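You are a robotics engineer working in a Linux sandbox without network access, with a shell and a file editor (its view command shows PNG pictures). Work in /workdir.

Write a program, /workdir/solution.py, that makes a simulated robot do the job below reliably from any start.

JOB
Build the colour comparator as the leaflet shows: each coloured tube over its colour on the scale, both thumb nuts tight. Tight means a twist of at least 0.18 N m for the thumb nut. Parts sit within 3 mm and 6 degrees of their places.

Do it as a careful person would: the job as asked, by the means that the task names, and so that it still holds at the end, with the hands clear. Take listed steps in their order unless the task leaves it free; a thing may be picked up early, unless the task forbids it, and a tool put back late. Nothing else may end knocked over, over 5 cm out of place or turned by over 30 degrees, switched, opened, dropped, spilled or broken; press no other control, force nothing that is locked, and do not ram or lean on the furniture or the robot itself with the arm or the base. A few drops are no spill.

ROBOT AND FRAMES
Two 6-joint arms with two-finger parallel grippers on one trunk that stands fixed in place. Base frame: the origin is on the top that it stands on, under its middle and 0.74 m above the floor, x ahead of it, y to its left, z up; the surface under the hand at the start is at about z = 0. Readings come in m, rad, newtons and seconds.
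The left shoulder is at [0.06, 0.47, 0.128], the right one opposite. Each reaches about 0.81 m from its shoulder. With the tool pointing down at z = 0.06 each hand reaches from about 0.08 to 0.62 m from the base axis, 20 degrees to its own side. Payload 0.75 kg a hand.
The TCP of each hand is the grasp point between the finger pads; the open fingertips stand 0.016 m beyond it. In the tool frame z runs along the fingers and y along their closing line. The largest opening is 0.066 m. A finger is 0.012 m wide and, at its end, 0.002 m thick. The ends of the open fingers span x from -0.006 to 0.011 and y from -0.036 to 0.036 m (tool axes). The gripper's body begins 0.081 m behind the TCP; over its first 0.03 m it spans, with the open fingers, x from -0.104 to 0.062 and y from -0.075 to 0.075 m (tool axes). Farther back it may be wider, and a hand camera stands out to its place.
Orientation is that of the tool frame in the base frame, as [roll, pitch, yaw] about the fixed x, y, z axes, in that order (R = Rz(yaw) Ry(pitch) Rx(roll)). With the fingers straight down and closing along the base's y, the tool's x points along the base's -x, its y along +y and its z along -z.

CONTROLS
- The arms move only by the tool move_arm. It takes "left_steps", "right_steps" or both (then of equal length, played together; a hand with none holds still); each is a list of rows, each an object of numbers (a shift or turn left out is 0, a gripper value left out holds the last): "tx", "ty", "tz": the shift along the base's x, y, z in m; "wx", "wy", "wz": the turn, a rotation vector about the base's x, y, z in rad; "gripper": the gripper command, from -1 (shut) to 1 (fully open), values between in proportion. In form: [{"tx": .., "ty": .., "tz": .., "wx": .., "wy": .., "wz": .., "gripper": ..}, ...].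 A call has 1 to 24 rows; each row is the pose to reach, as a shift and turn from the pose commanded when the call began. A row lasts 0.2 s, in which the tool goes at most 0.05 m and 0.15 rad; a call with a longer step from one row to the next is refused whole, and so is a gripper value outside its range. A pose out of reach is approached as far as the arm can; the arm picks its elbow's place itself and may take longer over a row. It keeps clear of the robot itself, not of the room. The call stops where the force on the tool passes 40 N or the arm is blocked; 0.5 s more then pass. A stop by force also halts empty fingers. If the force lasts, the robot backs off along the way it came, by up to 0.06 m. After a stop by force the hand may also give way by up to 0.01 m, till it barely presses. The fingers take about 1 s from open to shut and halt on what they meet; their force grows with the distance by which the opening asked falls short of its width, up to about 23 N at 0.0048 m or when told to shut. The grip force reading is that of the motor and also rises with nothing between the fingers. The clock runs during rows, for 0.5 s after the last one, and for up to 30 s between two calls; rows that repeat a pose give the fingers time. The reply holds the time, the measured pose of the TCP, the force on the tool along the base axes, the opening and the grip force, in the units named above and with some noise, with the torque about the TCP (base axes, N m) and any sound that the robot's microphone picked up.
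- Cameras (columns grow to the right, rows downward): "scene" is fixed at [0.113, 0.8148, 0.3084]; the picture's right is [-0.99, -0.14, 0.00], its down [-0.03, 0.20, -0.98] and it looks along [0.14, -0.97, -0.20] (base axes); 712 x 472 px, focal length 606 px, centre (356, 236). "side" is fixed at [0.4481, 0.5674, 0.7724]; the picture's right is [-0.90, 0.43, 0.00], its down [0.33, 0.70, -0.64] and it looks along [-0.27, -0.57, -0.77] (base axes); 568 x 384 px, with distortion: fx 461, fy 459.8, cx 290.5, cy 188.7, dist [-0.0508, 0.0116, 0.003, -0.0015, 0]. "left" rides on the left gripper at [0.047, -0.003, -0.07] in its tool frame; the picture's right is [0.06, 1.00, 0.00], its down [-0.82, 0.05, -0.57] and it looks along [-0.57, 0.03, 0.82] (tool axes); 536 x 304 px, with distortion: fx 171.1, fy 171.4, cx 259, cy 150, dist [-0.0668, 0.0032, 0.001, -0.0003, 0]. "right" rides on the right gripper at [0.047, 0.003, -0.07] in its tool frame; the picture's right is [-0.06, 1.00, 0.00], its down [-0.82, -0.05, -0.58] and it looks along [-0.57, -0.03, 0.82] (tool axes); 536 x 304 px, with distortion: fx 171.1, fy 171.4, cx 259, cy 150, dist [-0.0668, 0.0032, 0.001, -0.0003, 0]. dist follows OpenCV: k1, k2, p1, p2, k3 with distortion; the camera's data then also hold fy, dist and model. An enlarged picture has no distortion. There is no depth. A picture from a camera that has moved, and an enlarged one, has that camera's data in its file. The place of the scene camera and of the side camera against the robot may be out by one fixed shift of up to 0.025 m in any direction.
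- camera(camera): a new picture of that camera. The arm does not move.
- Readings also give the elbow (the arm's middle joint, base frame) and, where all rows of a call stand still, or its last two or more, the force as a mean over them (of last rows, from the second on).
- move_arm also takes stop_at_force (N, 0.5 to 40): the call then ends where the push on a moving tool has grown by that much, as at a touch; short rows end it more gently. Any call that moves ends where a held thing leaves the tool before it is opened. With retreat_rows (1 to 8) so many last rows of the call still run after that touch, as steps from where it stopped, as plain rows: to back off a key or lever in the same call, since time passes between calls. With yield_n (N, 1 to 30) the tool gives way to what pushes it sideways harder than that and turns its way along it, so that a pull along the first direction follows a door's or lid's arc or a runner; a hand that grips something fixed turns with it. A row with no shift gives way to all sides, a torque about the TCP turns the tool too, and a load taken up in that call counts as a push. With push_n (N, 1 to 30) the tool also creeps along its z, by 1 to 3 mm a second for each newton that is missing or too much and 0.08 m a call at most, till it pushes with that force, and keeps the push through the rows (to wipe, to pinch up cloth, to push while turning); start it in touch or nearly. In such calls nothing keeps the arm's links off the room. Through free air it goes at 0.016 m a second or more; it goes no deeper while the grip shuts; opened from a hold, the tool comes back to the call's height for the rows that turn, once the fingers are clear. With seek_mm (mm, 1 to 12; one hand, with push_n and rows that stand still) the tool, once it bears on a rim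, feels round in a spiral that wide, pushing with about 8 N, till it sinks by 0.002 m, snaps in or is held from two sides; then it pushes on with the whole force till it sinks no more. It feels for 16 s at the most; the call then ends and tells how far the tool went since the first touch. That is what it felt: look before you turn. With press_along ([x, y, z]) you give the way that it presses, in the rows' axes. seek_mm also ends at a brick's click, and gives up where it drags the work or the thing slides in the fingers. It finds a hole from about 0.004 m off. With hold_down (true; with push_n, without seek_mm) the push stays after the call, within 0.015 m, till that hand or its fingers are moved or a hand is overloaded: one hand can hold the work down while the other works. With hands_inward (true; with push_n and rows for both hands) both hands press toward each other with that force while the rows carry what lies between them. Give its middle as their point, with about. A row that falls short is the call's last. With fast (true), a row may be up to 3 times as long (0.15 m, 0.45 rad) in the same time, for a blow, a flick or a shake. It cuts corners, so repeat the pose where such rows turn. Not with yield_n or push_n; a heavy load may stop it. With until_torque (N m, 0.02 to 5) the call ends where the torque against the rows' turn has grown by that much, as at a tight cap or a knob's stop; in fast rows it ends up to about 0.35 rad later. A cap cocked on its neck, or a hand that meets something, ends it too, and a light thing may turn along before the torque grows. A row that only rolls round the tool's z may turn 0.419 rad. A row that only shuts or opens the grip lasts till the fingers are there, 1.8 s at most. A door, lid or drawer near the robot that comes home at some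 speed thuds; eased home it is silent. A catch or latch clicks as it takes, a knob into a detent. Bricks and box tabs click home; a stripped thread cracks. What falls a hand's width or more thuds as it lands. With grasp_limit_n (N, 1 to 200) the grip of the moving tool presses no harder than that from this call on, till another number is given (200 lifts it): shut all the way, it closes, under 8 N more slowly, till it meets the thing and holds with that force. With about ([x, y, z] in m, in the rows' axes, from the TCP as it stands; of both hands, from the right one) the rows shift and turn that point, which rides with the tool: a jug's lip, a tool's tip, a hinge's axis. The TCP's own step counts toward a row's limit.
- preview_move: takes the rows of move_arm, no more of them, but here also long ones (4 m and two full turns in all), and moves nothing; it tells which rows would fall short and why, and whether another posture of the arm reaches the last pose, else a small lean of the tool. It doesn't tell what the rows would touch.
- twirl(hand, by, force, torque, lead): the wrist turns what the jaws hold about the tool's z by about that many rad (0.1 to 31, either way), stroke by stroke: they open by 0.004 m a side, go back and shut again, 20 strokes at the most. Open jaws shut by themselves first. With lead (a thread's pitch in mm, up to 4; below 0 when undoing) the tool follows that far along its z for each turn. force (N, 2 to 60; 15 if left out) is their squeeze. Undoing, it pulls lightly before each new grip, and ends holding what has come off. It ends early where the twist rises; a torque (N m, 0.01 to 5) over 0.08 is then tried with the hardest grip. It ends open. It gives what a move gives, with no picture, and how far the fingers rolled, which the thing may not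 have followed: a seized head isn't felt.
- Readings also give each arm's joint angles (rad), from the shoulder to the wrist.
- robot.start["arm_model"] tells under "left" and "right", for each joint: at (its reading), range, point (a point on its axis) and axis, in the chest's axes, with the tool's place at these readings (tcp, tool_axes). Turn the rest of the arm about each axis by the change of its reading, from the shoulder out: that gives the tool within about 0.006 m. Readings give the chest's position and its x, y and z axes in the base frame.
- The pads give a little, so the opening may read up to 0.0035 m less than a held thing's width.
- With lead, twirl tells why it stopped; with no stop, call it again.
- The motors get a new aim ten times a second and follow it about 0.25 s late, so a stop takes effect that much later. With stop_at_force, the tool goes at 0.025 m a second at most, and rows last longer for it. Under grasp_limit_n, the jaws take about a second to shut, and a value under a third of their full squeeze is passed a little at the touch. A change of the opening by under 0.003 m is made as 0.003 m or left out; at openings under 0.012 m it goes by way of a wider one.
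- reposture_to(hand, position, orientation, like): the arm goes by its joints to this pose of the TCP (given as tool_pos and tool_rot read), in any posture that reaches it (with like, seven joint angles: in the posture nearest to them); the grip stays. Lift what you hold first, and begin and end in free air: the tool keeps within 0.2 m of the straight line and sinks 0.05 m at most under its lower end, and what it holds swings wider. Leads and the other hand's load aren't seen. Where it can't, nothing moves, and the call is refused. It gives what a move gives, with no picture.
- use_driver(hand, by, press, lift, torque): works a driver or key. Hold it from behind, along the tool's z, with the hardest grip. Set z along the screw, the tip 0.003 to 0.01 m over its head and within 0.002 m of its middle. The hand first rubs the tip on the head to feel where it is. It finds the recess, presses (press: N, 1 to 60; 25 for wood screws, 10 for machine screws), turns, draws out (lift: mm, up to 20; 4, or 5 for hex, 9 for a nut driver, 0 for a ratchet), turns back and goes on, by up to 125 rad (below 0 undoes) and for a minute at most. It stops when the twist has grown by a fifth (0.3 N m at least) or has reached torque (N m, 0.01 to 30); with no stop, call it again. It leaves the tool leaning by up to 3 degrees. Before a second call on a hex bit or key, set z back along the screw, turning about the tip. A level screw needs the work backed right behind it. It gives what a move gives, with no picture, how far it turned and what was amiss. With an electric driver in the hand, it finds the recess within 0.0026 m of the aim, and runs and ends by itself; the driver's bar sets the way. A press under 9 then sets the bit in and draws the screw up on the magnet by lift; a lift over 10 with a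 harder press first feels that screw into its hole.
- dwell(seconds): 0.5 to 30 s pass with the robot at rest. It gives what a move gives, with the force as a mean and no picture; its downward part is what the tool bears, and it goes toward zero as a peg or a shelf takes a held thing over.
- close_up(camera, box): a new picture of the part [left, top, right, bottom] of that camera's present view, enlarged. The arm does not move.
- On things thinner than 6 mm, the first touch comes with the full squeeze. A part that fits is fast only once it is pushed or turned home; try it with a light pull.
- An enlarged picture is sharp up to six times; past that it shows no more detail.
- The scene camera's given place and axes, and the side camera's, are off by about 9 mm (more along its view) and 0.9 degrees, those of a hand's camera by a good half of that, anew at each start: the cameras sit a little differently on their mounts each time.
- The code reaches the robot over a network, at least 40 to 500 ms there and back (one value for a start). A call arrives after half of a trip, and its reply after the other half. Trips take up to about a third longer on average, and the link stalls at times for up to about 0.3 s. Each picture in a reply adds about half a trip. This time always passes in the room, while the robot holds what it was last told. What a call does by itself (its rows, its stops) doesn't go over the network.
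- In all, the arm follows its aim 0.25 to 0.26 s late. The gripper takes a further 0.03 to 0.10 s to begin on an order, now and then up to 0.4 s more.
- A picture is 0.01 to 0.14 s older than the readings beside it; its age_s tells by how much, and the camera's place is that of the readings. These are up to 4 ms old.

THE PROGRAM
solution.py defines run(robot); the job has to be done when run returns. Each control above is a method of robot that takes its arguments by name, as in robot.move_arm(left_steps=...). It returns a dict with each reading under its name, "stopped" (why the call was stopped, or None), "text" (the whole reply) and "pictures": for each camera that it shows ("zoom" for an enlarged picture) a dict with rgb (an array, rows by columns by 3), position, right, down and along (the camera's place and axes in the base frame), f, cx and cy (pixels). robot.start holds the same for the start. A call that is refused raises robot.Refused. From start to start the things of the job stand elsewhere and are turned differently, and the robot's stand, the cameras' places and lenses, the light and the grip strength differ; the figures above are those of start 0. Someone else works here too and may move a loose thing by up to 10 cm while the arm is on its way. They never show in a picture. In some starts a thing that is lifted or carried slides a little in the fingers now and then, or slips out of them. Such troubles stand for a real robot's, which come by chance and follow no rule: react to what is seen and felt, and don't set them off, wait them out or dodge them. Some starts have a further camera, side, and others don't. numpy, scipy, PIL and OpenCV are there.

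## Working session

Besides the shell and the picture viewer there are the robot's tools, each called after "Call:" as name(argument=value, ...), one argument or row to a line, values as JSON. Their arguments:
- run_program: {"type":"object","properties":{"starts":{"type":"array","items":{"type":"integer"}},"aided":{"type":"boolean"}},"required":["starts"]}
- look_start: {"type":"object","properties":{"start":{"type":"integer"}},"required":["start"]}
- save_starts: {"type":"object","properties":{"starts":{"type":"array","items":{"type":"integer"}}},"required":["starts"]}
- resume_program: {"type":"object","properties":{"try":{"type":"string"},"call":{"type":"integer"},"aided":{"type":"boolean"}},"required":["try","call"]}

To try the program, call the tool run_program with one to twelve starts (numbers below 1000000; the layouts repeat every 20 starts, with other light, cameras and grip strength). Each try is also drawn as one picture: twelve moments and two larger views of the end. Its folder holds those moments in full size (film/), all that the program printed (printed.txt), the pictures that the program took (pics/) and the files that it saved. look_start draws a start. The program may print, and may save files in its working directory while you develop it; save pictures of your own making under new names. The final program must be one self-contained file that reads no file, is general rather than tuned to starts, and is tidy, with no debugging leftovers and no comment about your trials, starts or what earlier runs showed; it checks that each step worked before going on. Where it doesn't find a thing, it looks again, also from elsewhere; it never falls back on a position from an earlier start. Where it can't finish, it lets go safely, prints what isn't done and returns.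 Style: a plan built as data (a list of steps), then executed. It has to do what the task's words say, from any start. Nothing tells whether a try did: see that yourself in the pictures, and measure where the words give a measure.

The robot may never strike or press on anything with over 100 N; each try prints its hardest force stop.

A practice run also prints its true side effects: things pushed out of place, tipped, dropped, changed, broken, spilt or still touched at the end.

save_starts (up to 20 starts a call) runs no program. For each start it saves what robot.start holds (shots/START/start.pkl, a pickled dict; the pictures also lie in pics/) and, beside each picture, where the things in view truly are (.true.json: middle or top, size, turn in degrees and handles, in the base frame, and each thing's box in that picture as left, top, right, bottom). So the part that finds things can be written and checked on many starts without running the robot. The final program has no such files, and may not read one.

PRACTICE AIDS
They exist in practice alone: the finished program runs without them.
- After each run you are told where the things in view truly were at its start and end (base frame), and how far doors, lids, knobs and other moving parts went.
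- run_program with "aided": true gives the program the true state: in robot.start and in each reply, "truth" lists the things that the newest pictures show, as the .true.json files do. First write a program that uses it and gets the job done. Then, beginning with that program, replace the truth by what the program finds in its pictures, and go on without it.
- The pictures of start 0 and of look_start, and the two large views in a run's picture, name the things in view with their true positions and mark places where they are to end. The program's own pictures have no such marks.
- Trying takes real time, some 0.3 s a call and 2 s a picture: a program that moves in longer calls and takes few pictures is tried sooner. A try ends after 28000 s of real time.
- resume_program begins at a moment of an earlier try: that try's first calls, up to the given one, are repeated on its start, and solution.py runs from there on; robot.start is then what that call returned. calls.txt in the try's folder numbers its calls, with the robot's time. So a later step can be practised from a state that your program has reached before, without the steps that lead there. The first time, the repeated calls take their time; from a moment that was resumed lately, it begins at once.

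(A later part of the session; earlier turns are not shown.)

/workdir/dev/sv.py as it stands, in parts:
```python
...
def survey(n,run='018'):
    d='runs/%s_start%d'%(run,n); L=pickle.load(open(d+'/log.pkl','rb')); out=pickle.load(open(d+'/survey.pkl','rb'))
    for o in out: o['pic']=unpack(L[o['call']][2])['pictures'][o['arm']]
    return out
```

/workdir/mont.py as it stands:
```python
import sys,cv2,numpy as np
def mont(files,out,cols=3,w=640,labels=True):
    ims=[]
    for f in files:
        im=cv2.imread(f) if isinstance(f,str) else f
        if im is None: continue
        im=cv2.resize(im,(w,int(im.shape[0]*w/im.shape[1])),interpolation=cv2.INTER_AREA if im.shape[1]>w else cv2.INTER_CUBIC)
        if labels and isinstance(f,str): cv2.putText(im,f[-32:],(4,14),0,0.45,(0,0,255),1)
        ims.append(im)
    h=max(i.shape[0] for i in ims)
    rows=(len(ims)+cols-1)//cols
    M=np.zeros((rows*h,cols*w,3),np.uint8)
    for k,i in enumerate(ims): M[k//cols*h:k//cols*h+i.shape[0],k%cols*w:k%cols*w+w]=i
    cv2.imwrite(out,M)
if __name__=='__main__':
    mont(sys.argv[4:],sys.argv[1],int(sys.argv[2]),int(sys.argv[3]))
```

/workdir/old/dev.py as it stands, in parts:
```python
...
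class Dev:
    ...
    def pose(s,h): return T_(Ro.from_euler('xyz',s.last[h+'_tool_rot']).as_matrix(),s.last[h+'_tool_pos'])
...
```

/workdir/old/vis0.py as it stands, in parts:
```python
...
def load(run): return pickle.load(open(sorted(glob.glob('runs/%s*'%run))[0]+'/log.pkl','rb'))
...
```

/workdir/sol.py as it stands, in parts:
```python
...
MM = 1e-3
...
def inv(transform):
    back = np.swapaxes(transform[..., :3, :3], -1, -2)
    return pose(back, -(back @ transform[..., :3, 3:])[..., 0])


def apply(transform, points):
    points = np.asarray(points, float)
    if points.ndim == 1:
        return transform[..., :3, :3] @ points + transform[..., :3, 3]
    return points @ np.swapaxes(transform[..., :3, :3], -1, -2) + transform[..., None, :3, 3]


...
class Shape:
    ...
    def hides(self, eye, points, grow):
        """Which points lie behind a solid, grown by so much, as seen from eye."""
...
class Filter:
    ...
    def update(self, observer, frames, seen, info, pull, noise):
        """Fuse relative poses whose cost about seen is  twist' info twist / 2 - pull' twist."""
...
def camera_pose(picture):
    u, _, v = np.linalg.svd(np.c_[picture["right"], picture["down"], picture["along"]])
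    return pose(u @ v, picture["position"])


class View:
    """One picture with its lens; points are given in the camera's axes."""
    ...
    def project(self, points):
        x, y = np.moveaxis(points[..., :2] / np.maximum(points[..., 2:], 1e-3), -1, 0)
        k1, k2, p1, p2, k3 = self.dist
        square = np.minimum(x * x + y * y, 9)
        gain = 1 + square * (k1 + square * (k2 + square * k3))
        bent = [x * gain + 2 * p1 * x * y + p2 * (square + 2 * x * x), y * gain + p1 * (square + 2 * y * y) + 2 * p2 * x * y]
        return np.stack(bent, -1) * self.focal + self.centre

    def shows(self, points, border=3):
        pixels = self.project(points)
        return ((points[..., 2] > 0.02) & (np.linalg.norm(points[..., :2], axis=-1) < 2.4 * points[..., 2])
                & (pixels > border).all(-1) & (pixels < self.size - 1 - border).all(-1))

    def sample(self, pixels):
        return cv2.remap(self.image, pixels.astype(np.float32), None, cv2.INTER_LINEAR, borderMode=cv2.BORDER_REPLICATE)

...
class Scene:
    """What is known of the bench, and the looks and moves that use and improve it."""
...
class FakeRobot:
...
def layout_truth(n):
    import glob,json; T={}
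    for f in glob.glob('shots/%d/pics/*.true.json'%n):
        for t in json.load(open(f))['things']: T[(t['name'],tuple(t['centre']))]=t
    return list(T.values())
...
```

View /workdir/v/a.png

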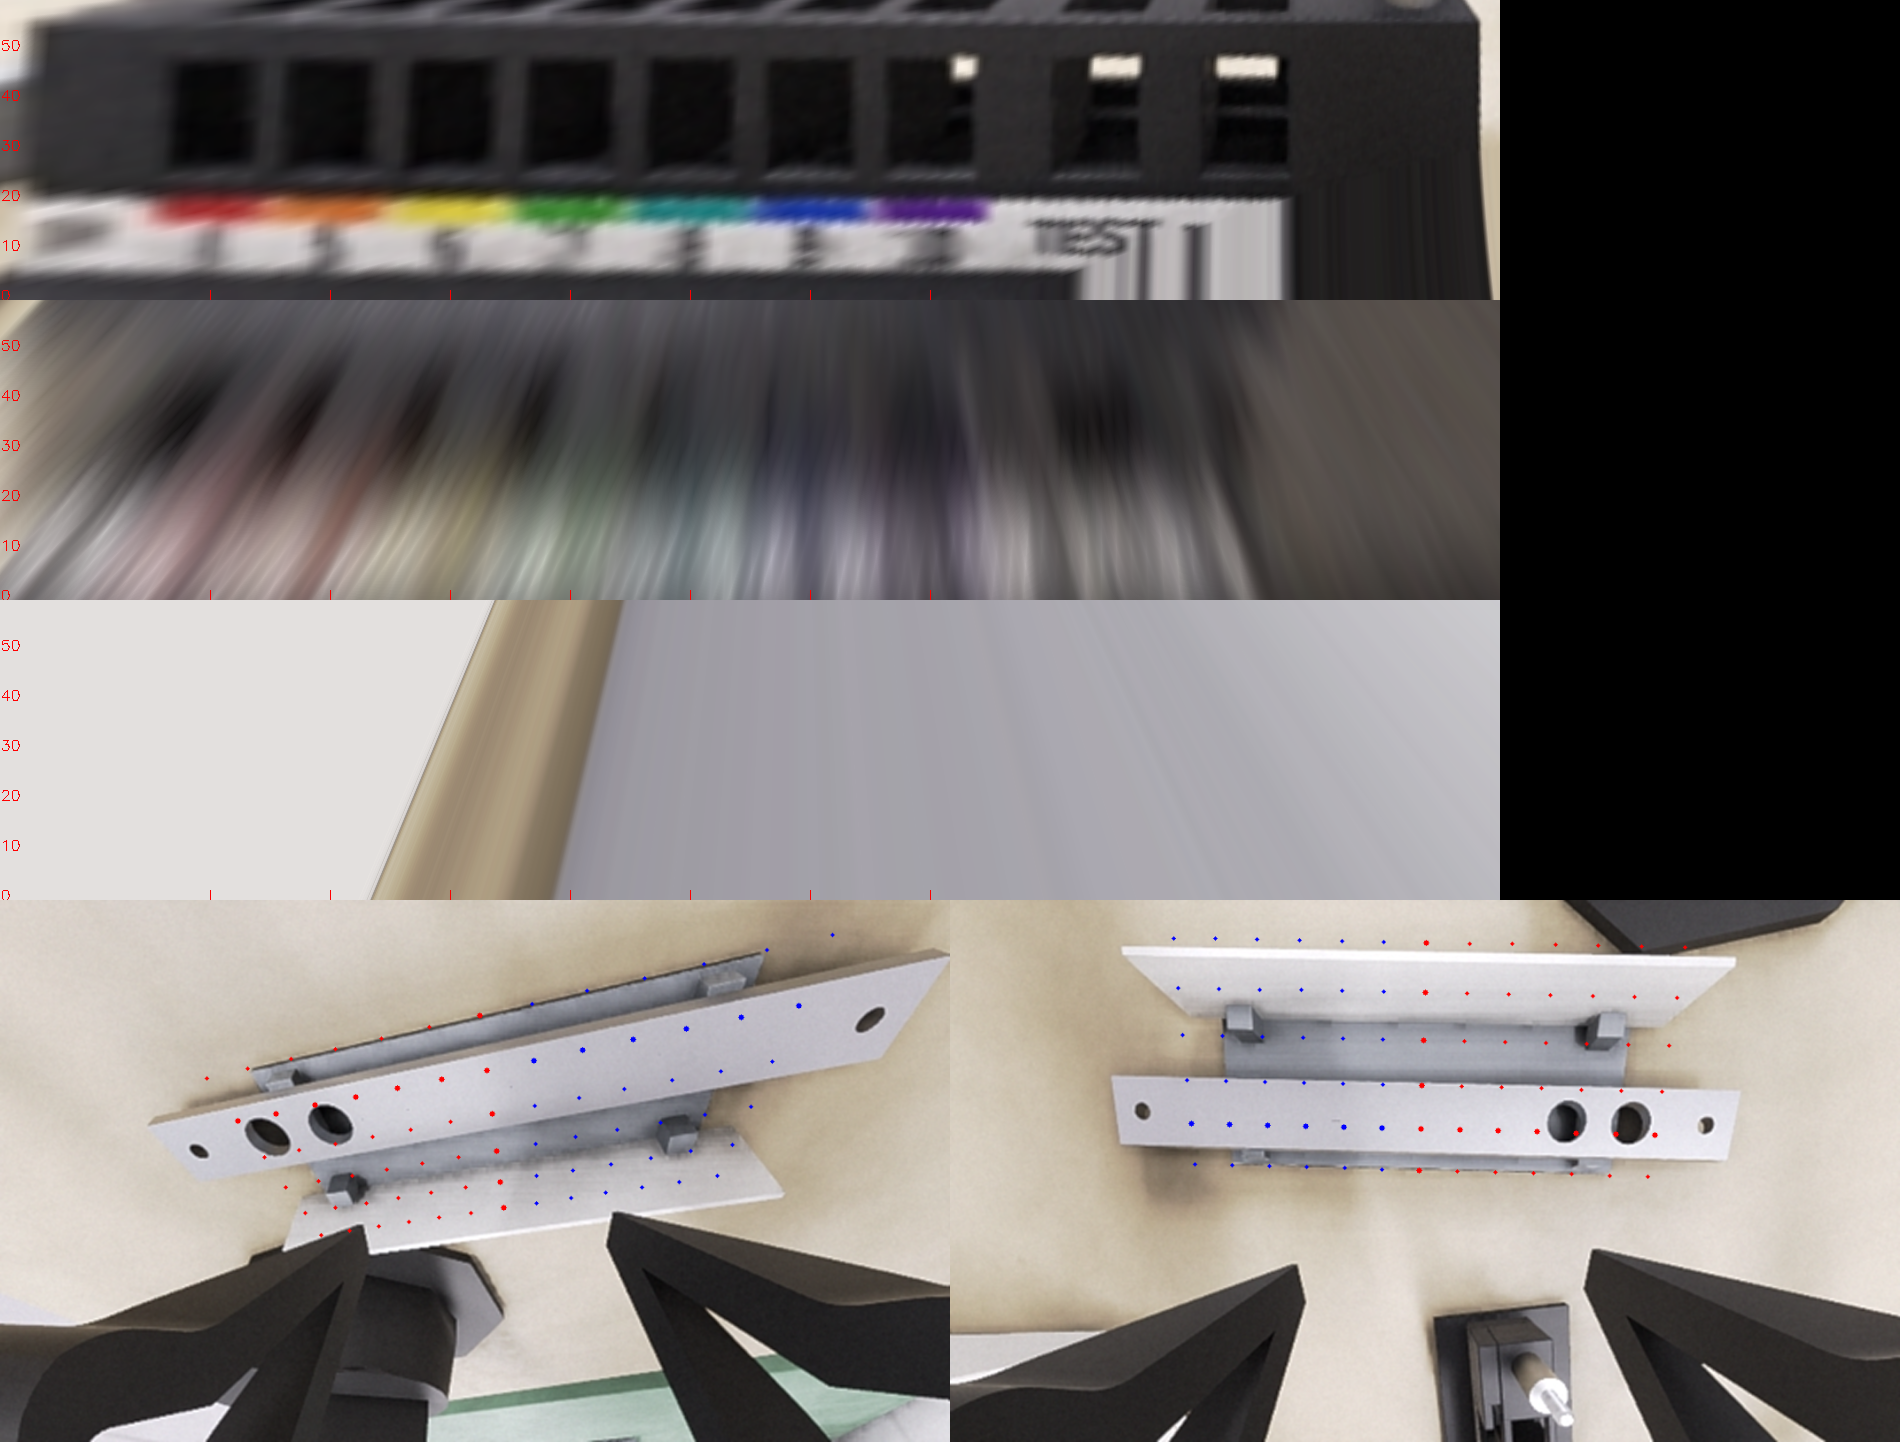

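```bash
cd /workdir && cat > t6.py <<'E'
from dev.sv import *
from mont import mont
S=Scene(FakeRobot(3)); arm=S.left
ims=[]
for n in range(20,30):
  for k in (2,5,6,7) if n%2 else (1,3,4,6):
    o=survey(n)[k]; v=View(o['pic']); back=inv(o['camera'])
    x,y=np.meshgrid(np.arange(0.66,-0.06,-0.003),np.arange(0.55,-0.55,-0.003),indexing='ij')
    P=apply(back,np.c_[x.ravel(),y.ravel(),0.015+0*x.ravel()]); ok=v.shows(P)
    for f in arm.fingers:
        b=inv(f.pose())@arm.camera.pose(); ok&=~f.shape.hides(b[:3,3],apply(b,P),3*MM)
    ok=ok.reshape(x.shape); im=v.sample(v.project(P).reshape(*x.shape,2))
    lg=np.log(im+10); warm=lg[...,0]-lg[...,2]; lum=lg.mean(2)
    m=ok&(x>0.05)&(x<0.4)&(abs(y)<0.45); w0,l0=np.median(warm[m]),np.median(lum[m])
    d=warm-w0; out=np.zeros(im.shape)
    out[...,0]=np.clip(-d/0.2,0,1); out[...,2]=np.clip(d/0.6,0,1); out[...,1]=np.clip(-(lum-l0)/1.2,0,1)
    out[~ok]=0.3; out=(out*255).astype(np.uint8); cv2.putText(out,'%d/%d %.2f %d'%(n,k,w0,np.exp(l0)),(2,14),0,0.5,(255,255,255)); ims.append(out)
mont(ims,'v/a.png',5,367)
E
python3 t6.py
```

```text
(no output)
```

View /workdir/v/a.png

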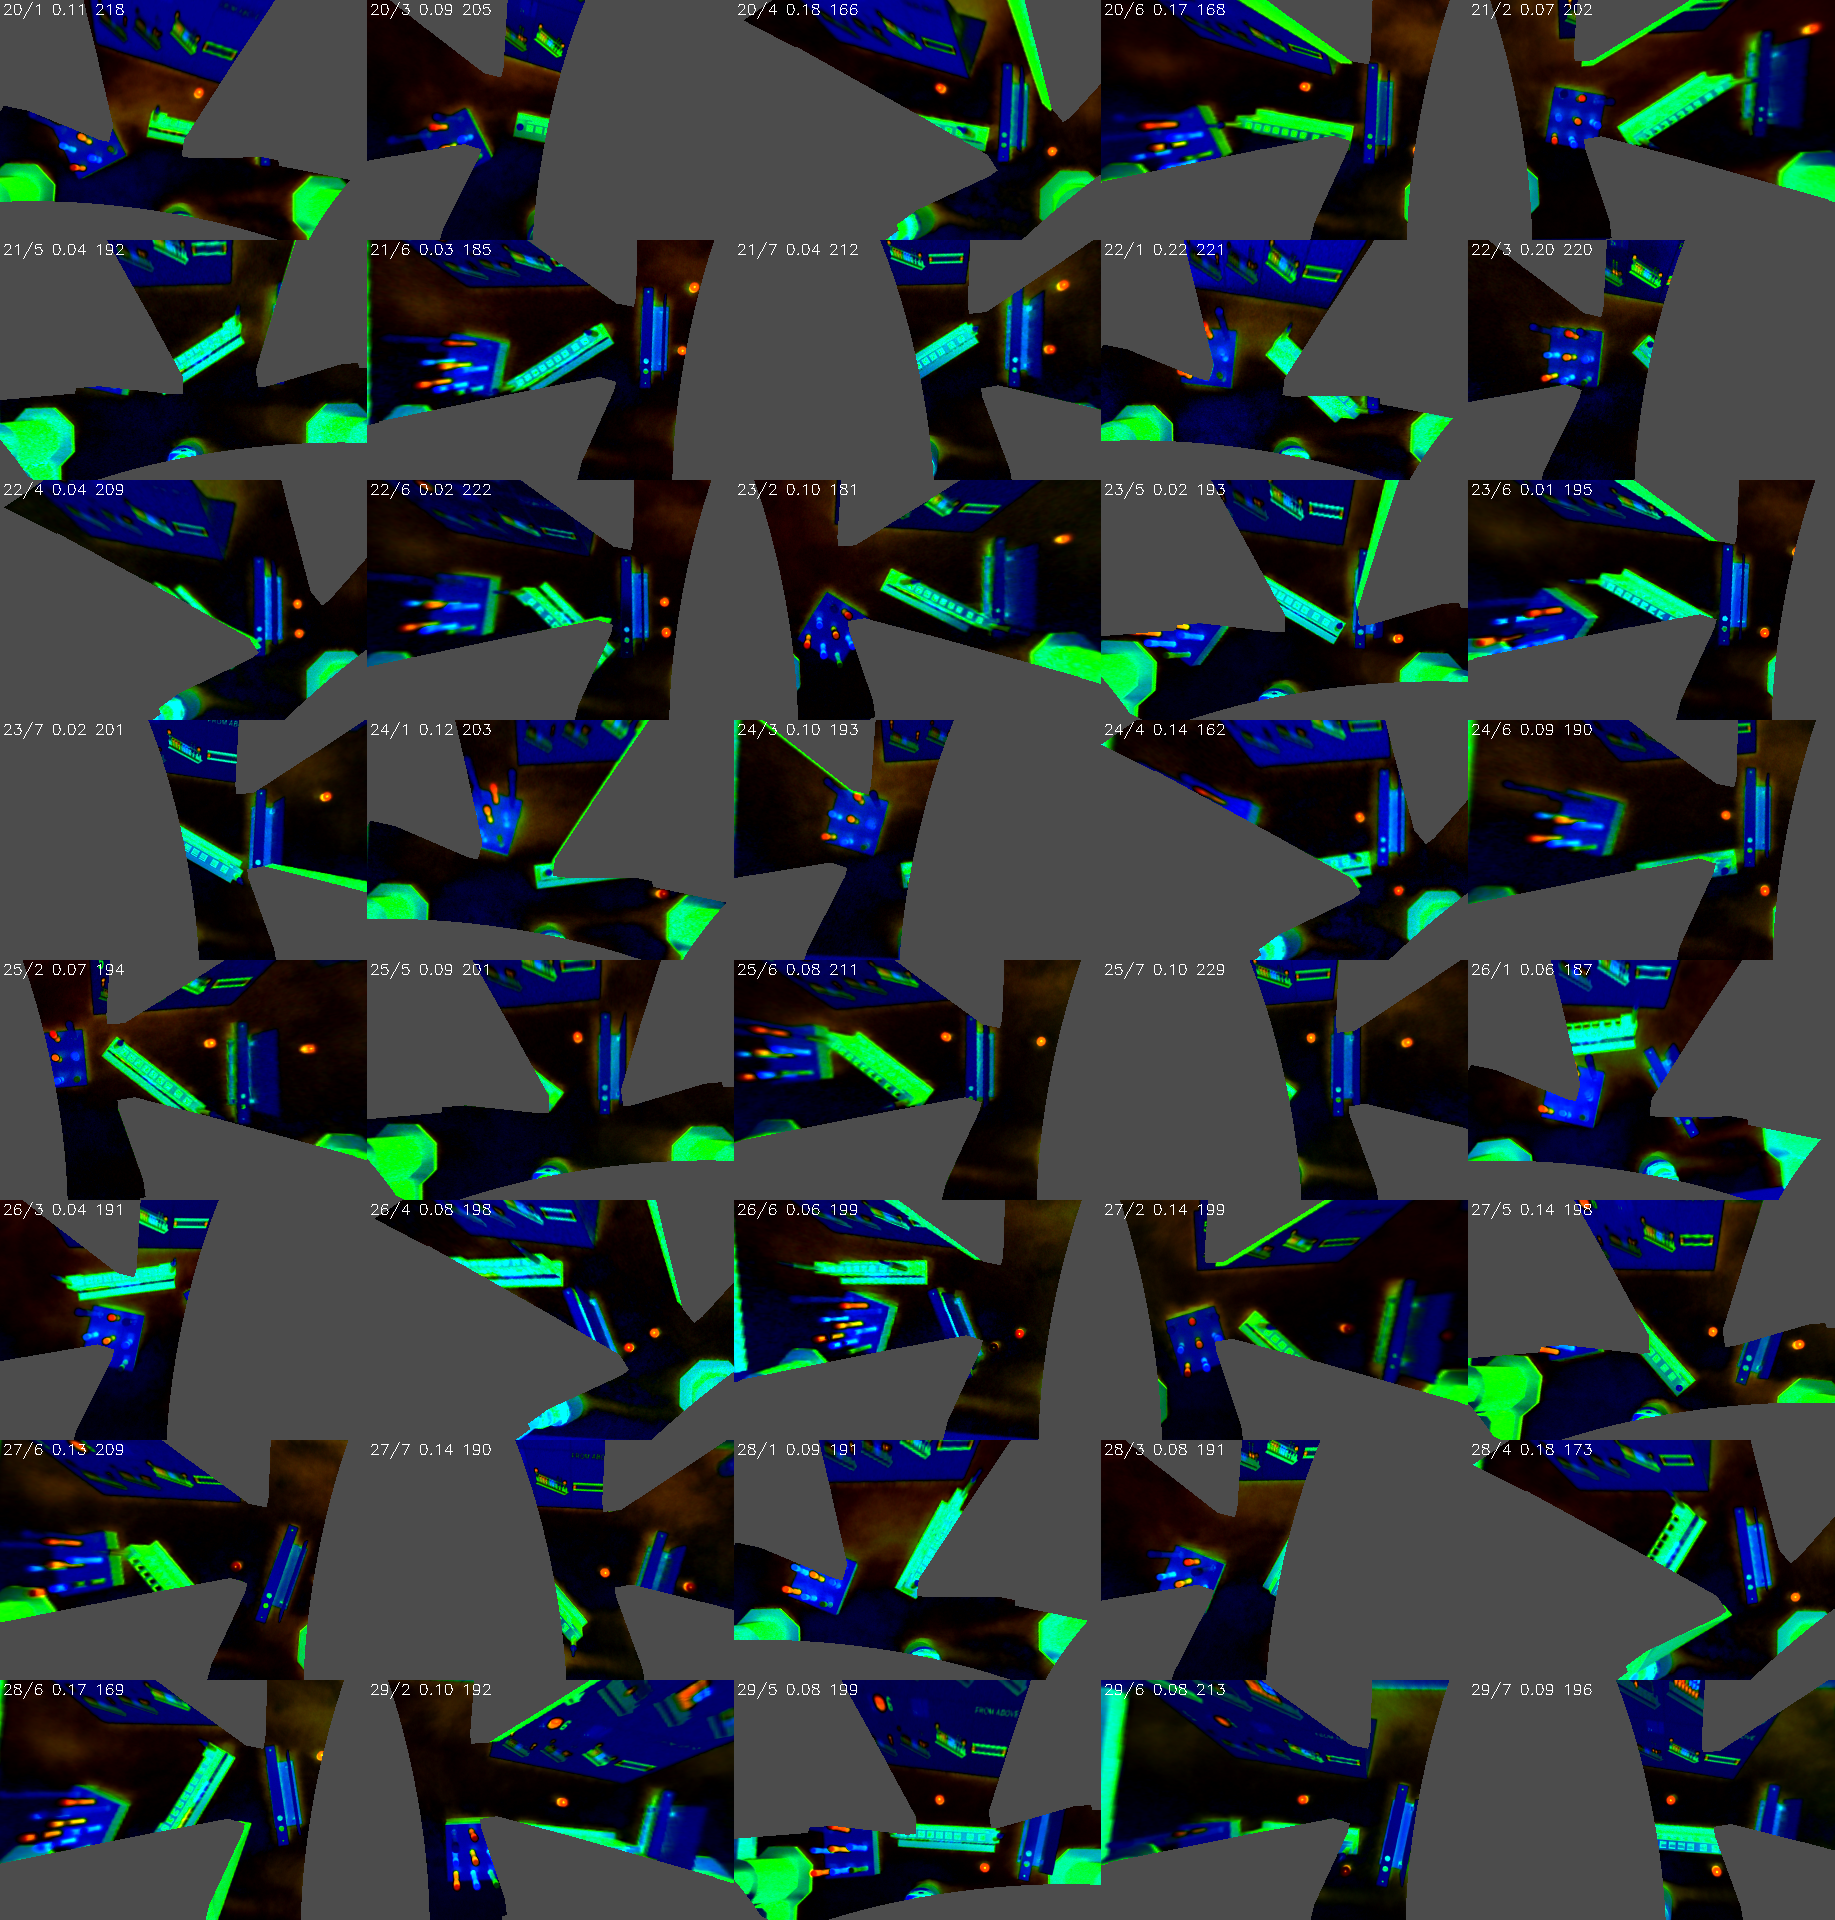

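```bash
cd /workdir && cat > t6.py <<'E'
from dev.sv import *
from mont import mont
ims=[]
for n in range(20,30):
    sv=survey(n); L=pickle.load(open('runs/018_start%d/log.pkl'%n,'rb'))
    class R: start=L[0][2]
    S=Scene(R)
    T={(t['name'],tuple(t['centre'])):t for o in sv for t in o['truth']}; T.update({(t['name'],tuple(t['centre'])):t for t in layout_truth(n-20)}); T=list(T.values())
    print(n,[(t['name'][:4],t['centre'][:2],t['size'] if n==25 else '') for t in T if t['name'] in('leaflet','sample bottle')])
    x,y=np.meshgrid(np.arange(0.85,-0.15,-0.004),np.arange(0.7,-0.7,-0.004),indexing='ij'); A=np.zeros(x.shape+(3,)); W=np.zeros(x.shape)+1e-9
    for o in sv:
        arm=getattr(S,o['arm']); v=View(o['pic']); back=inv(o['camera'])
        X=np.c_[x.ravel(),y.ravel(),0.01+0*x.ravel()]; P=apply(back,X); ok=v.shows(P)
        for f in arm.fingers:
            b=inv(f.pose())@arm.camera.pose(); ok&=~f.shape.hides(b[:3,3],apply(b,P),4*MM)
        w=(ok*(o['camera'][2,3]/np.linalg.norm(P,axis=1))**6).reshape(x.shape); im=v.sample(v.project(P).reshape(*x.shape,2))
        m=(w>0)&(x>0.05)&(x<0.4)&(abs(y)<0.45); im=im/np.median(im[m],0)*(200,190,165)
        A+=w[...,None]*im; W+=w
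    ims.append(np.clip(A/W[...,None],0,255).astype(np.uint8)[:,:,::-1])
mont(ims,'v/a.png',4,490)
E
python3 t6.py
```

```text
20 [('leaf', [0.59, 0.042], '')]
21 []
22 []
23 []
24 []
25 [('leaf', [0.624, 0.076], [0.42, 0.193, 0.265])]
26 [('leaf', [0.624, 0.101], '')]
27 [('leaf', [0.567, 0.063], '')]
28 [('leaf', [0.641, 0.066], '')]
29 [('leaf', [0.502, -0.038], '')]
```

View /workdir/v/a.png

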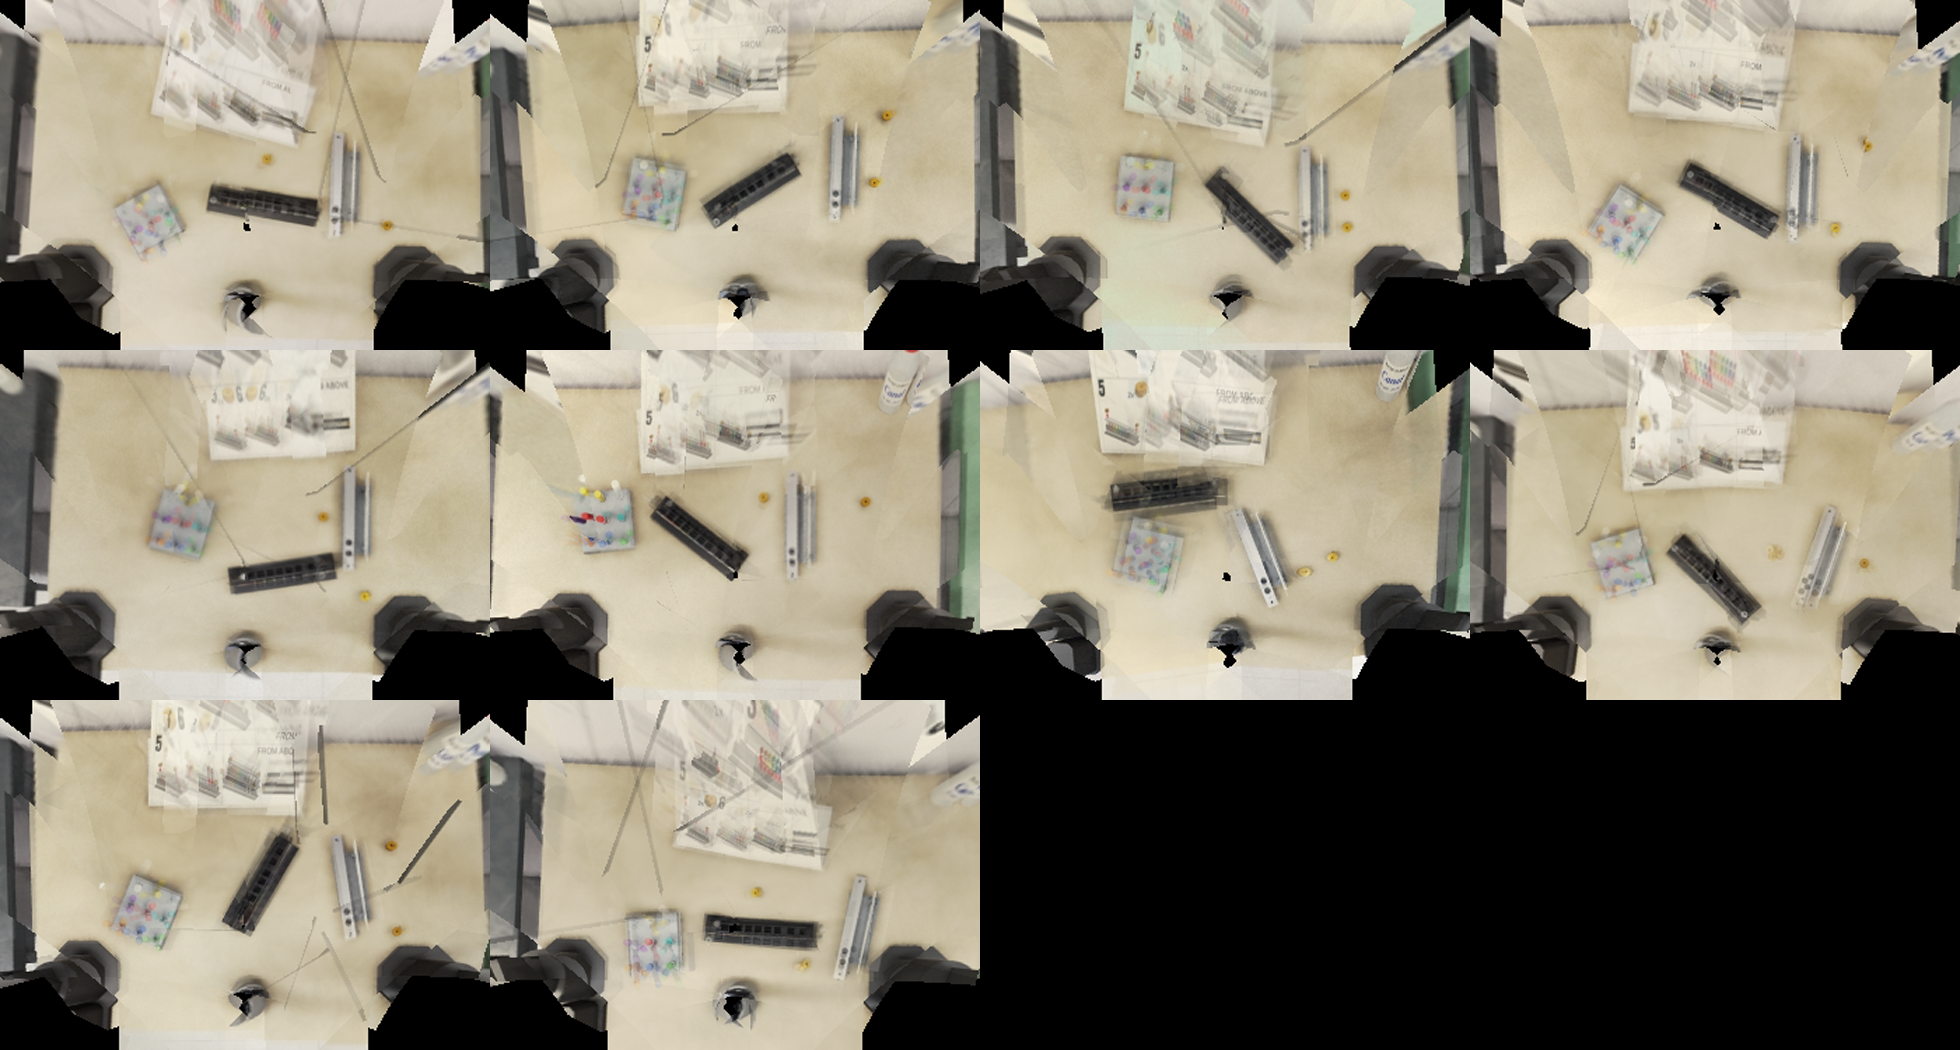

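```bash
cd /workdir && python3 - <<'E'
from dev.sv import *
from mont import mont
ims=[]
for n,cam in ((10,'scene'),(17,'scene'),(5,'scene'),(18,'scene')):
    st=pickle.load(open('shots/%d/start.pkl'%n,'rb')); p=st['pictures'][cam]; v=View(p)
    P=inv(camera_pose(p)); im=cv2.resize(p['rgb'][:,:,::-1],None,fx=2,fy=2)
    for z in range(0,901,100):
        for x in range(-300,101,50):
            u=((v.project(apply(P,np.array([x,0,z])*MM))+.5)*2).astype(int); cv2.circle(im,tuple(u),4,(0,0,255) if x==0 else (255,0,255) if x%100==0 else (0,160,0),-1)
    ims.append(im)
mont(ims,'v/a.png',2,760)
E
```

```text
(no output)
```

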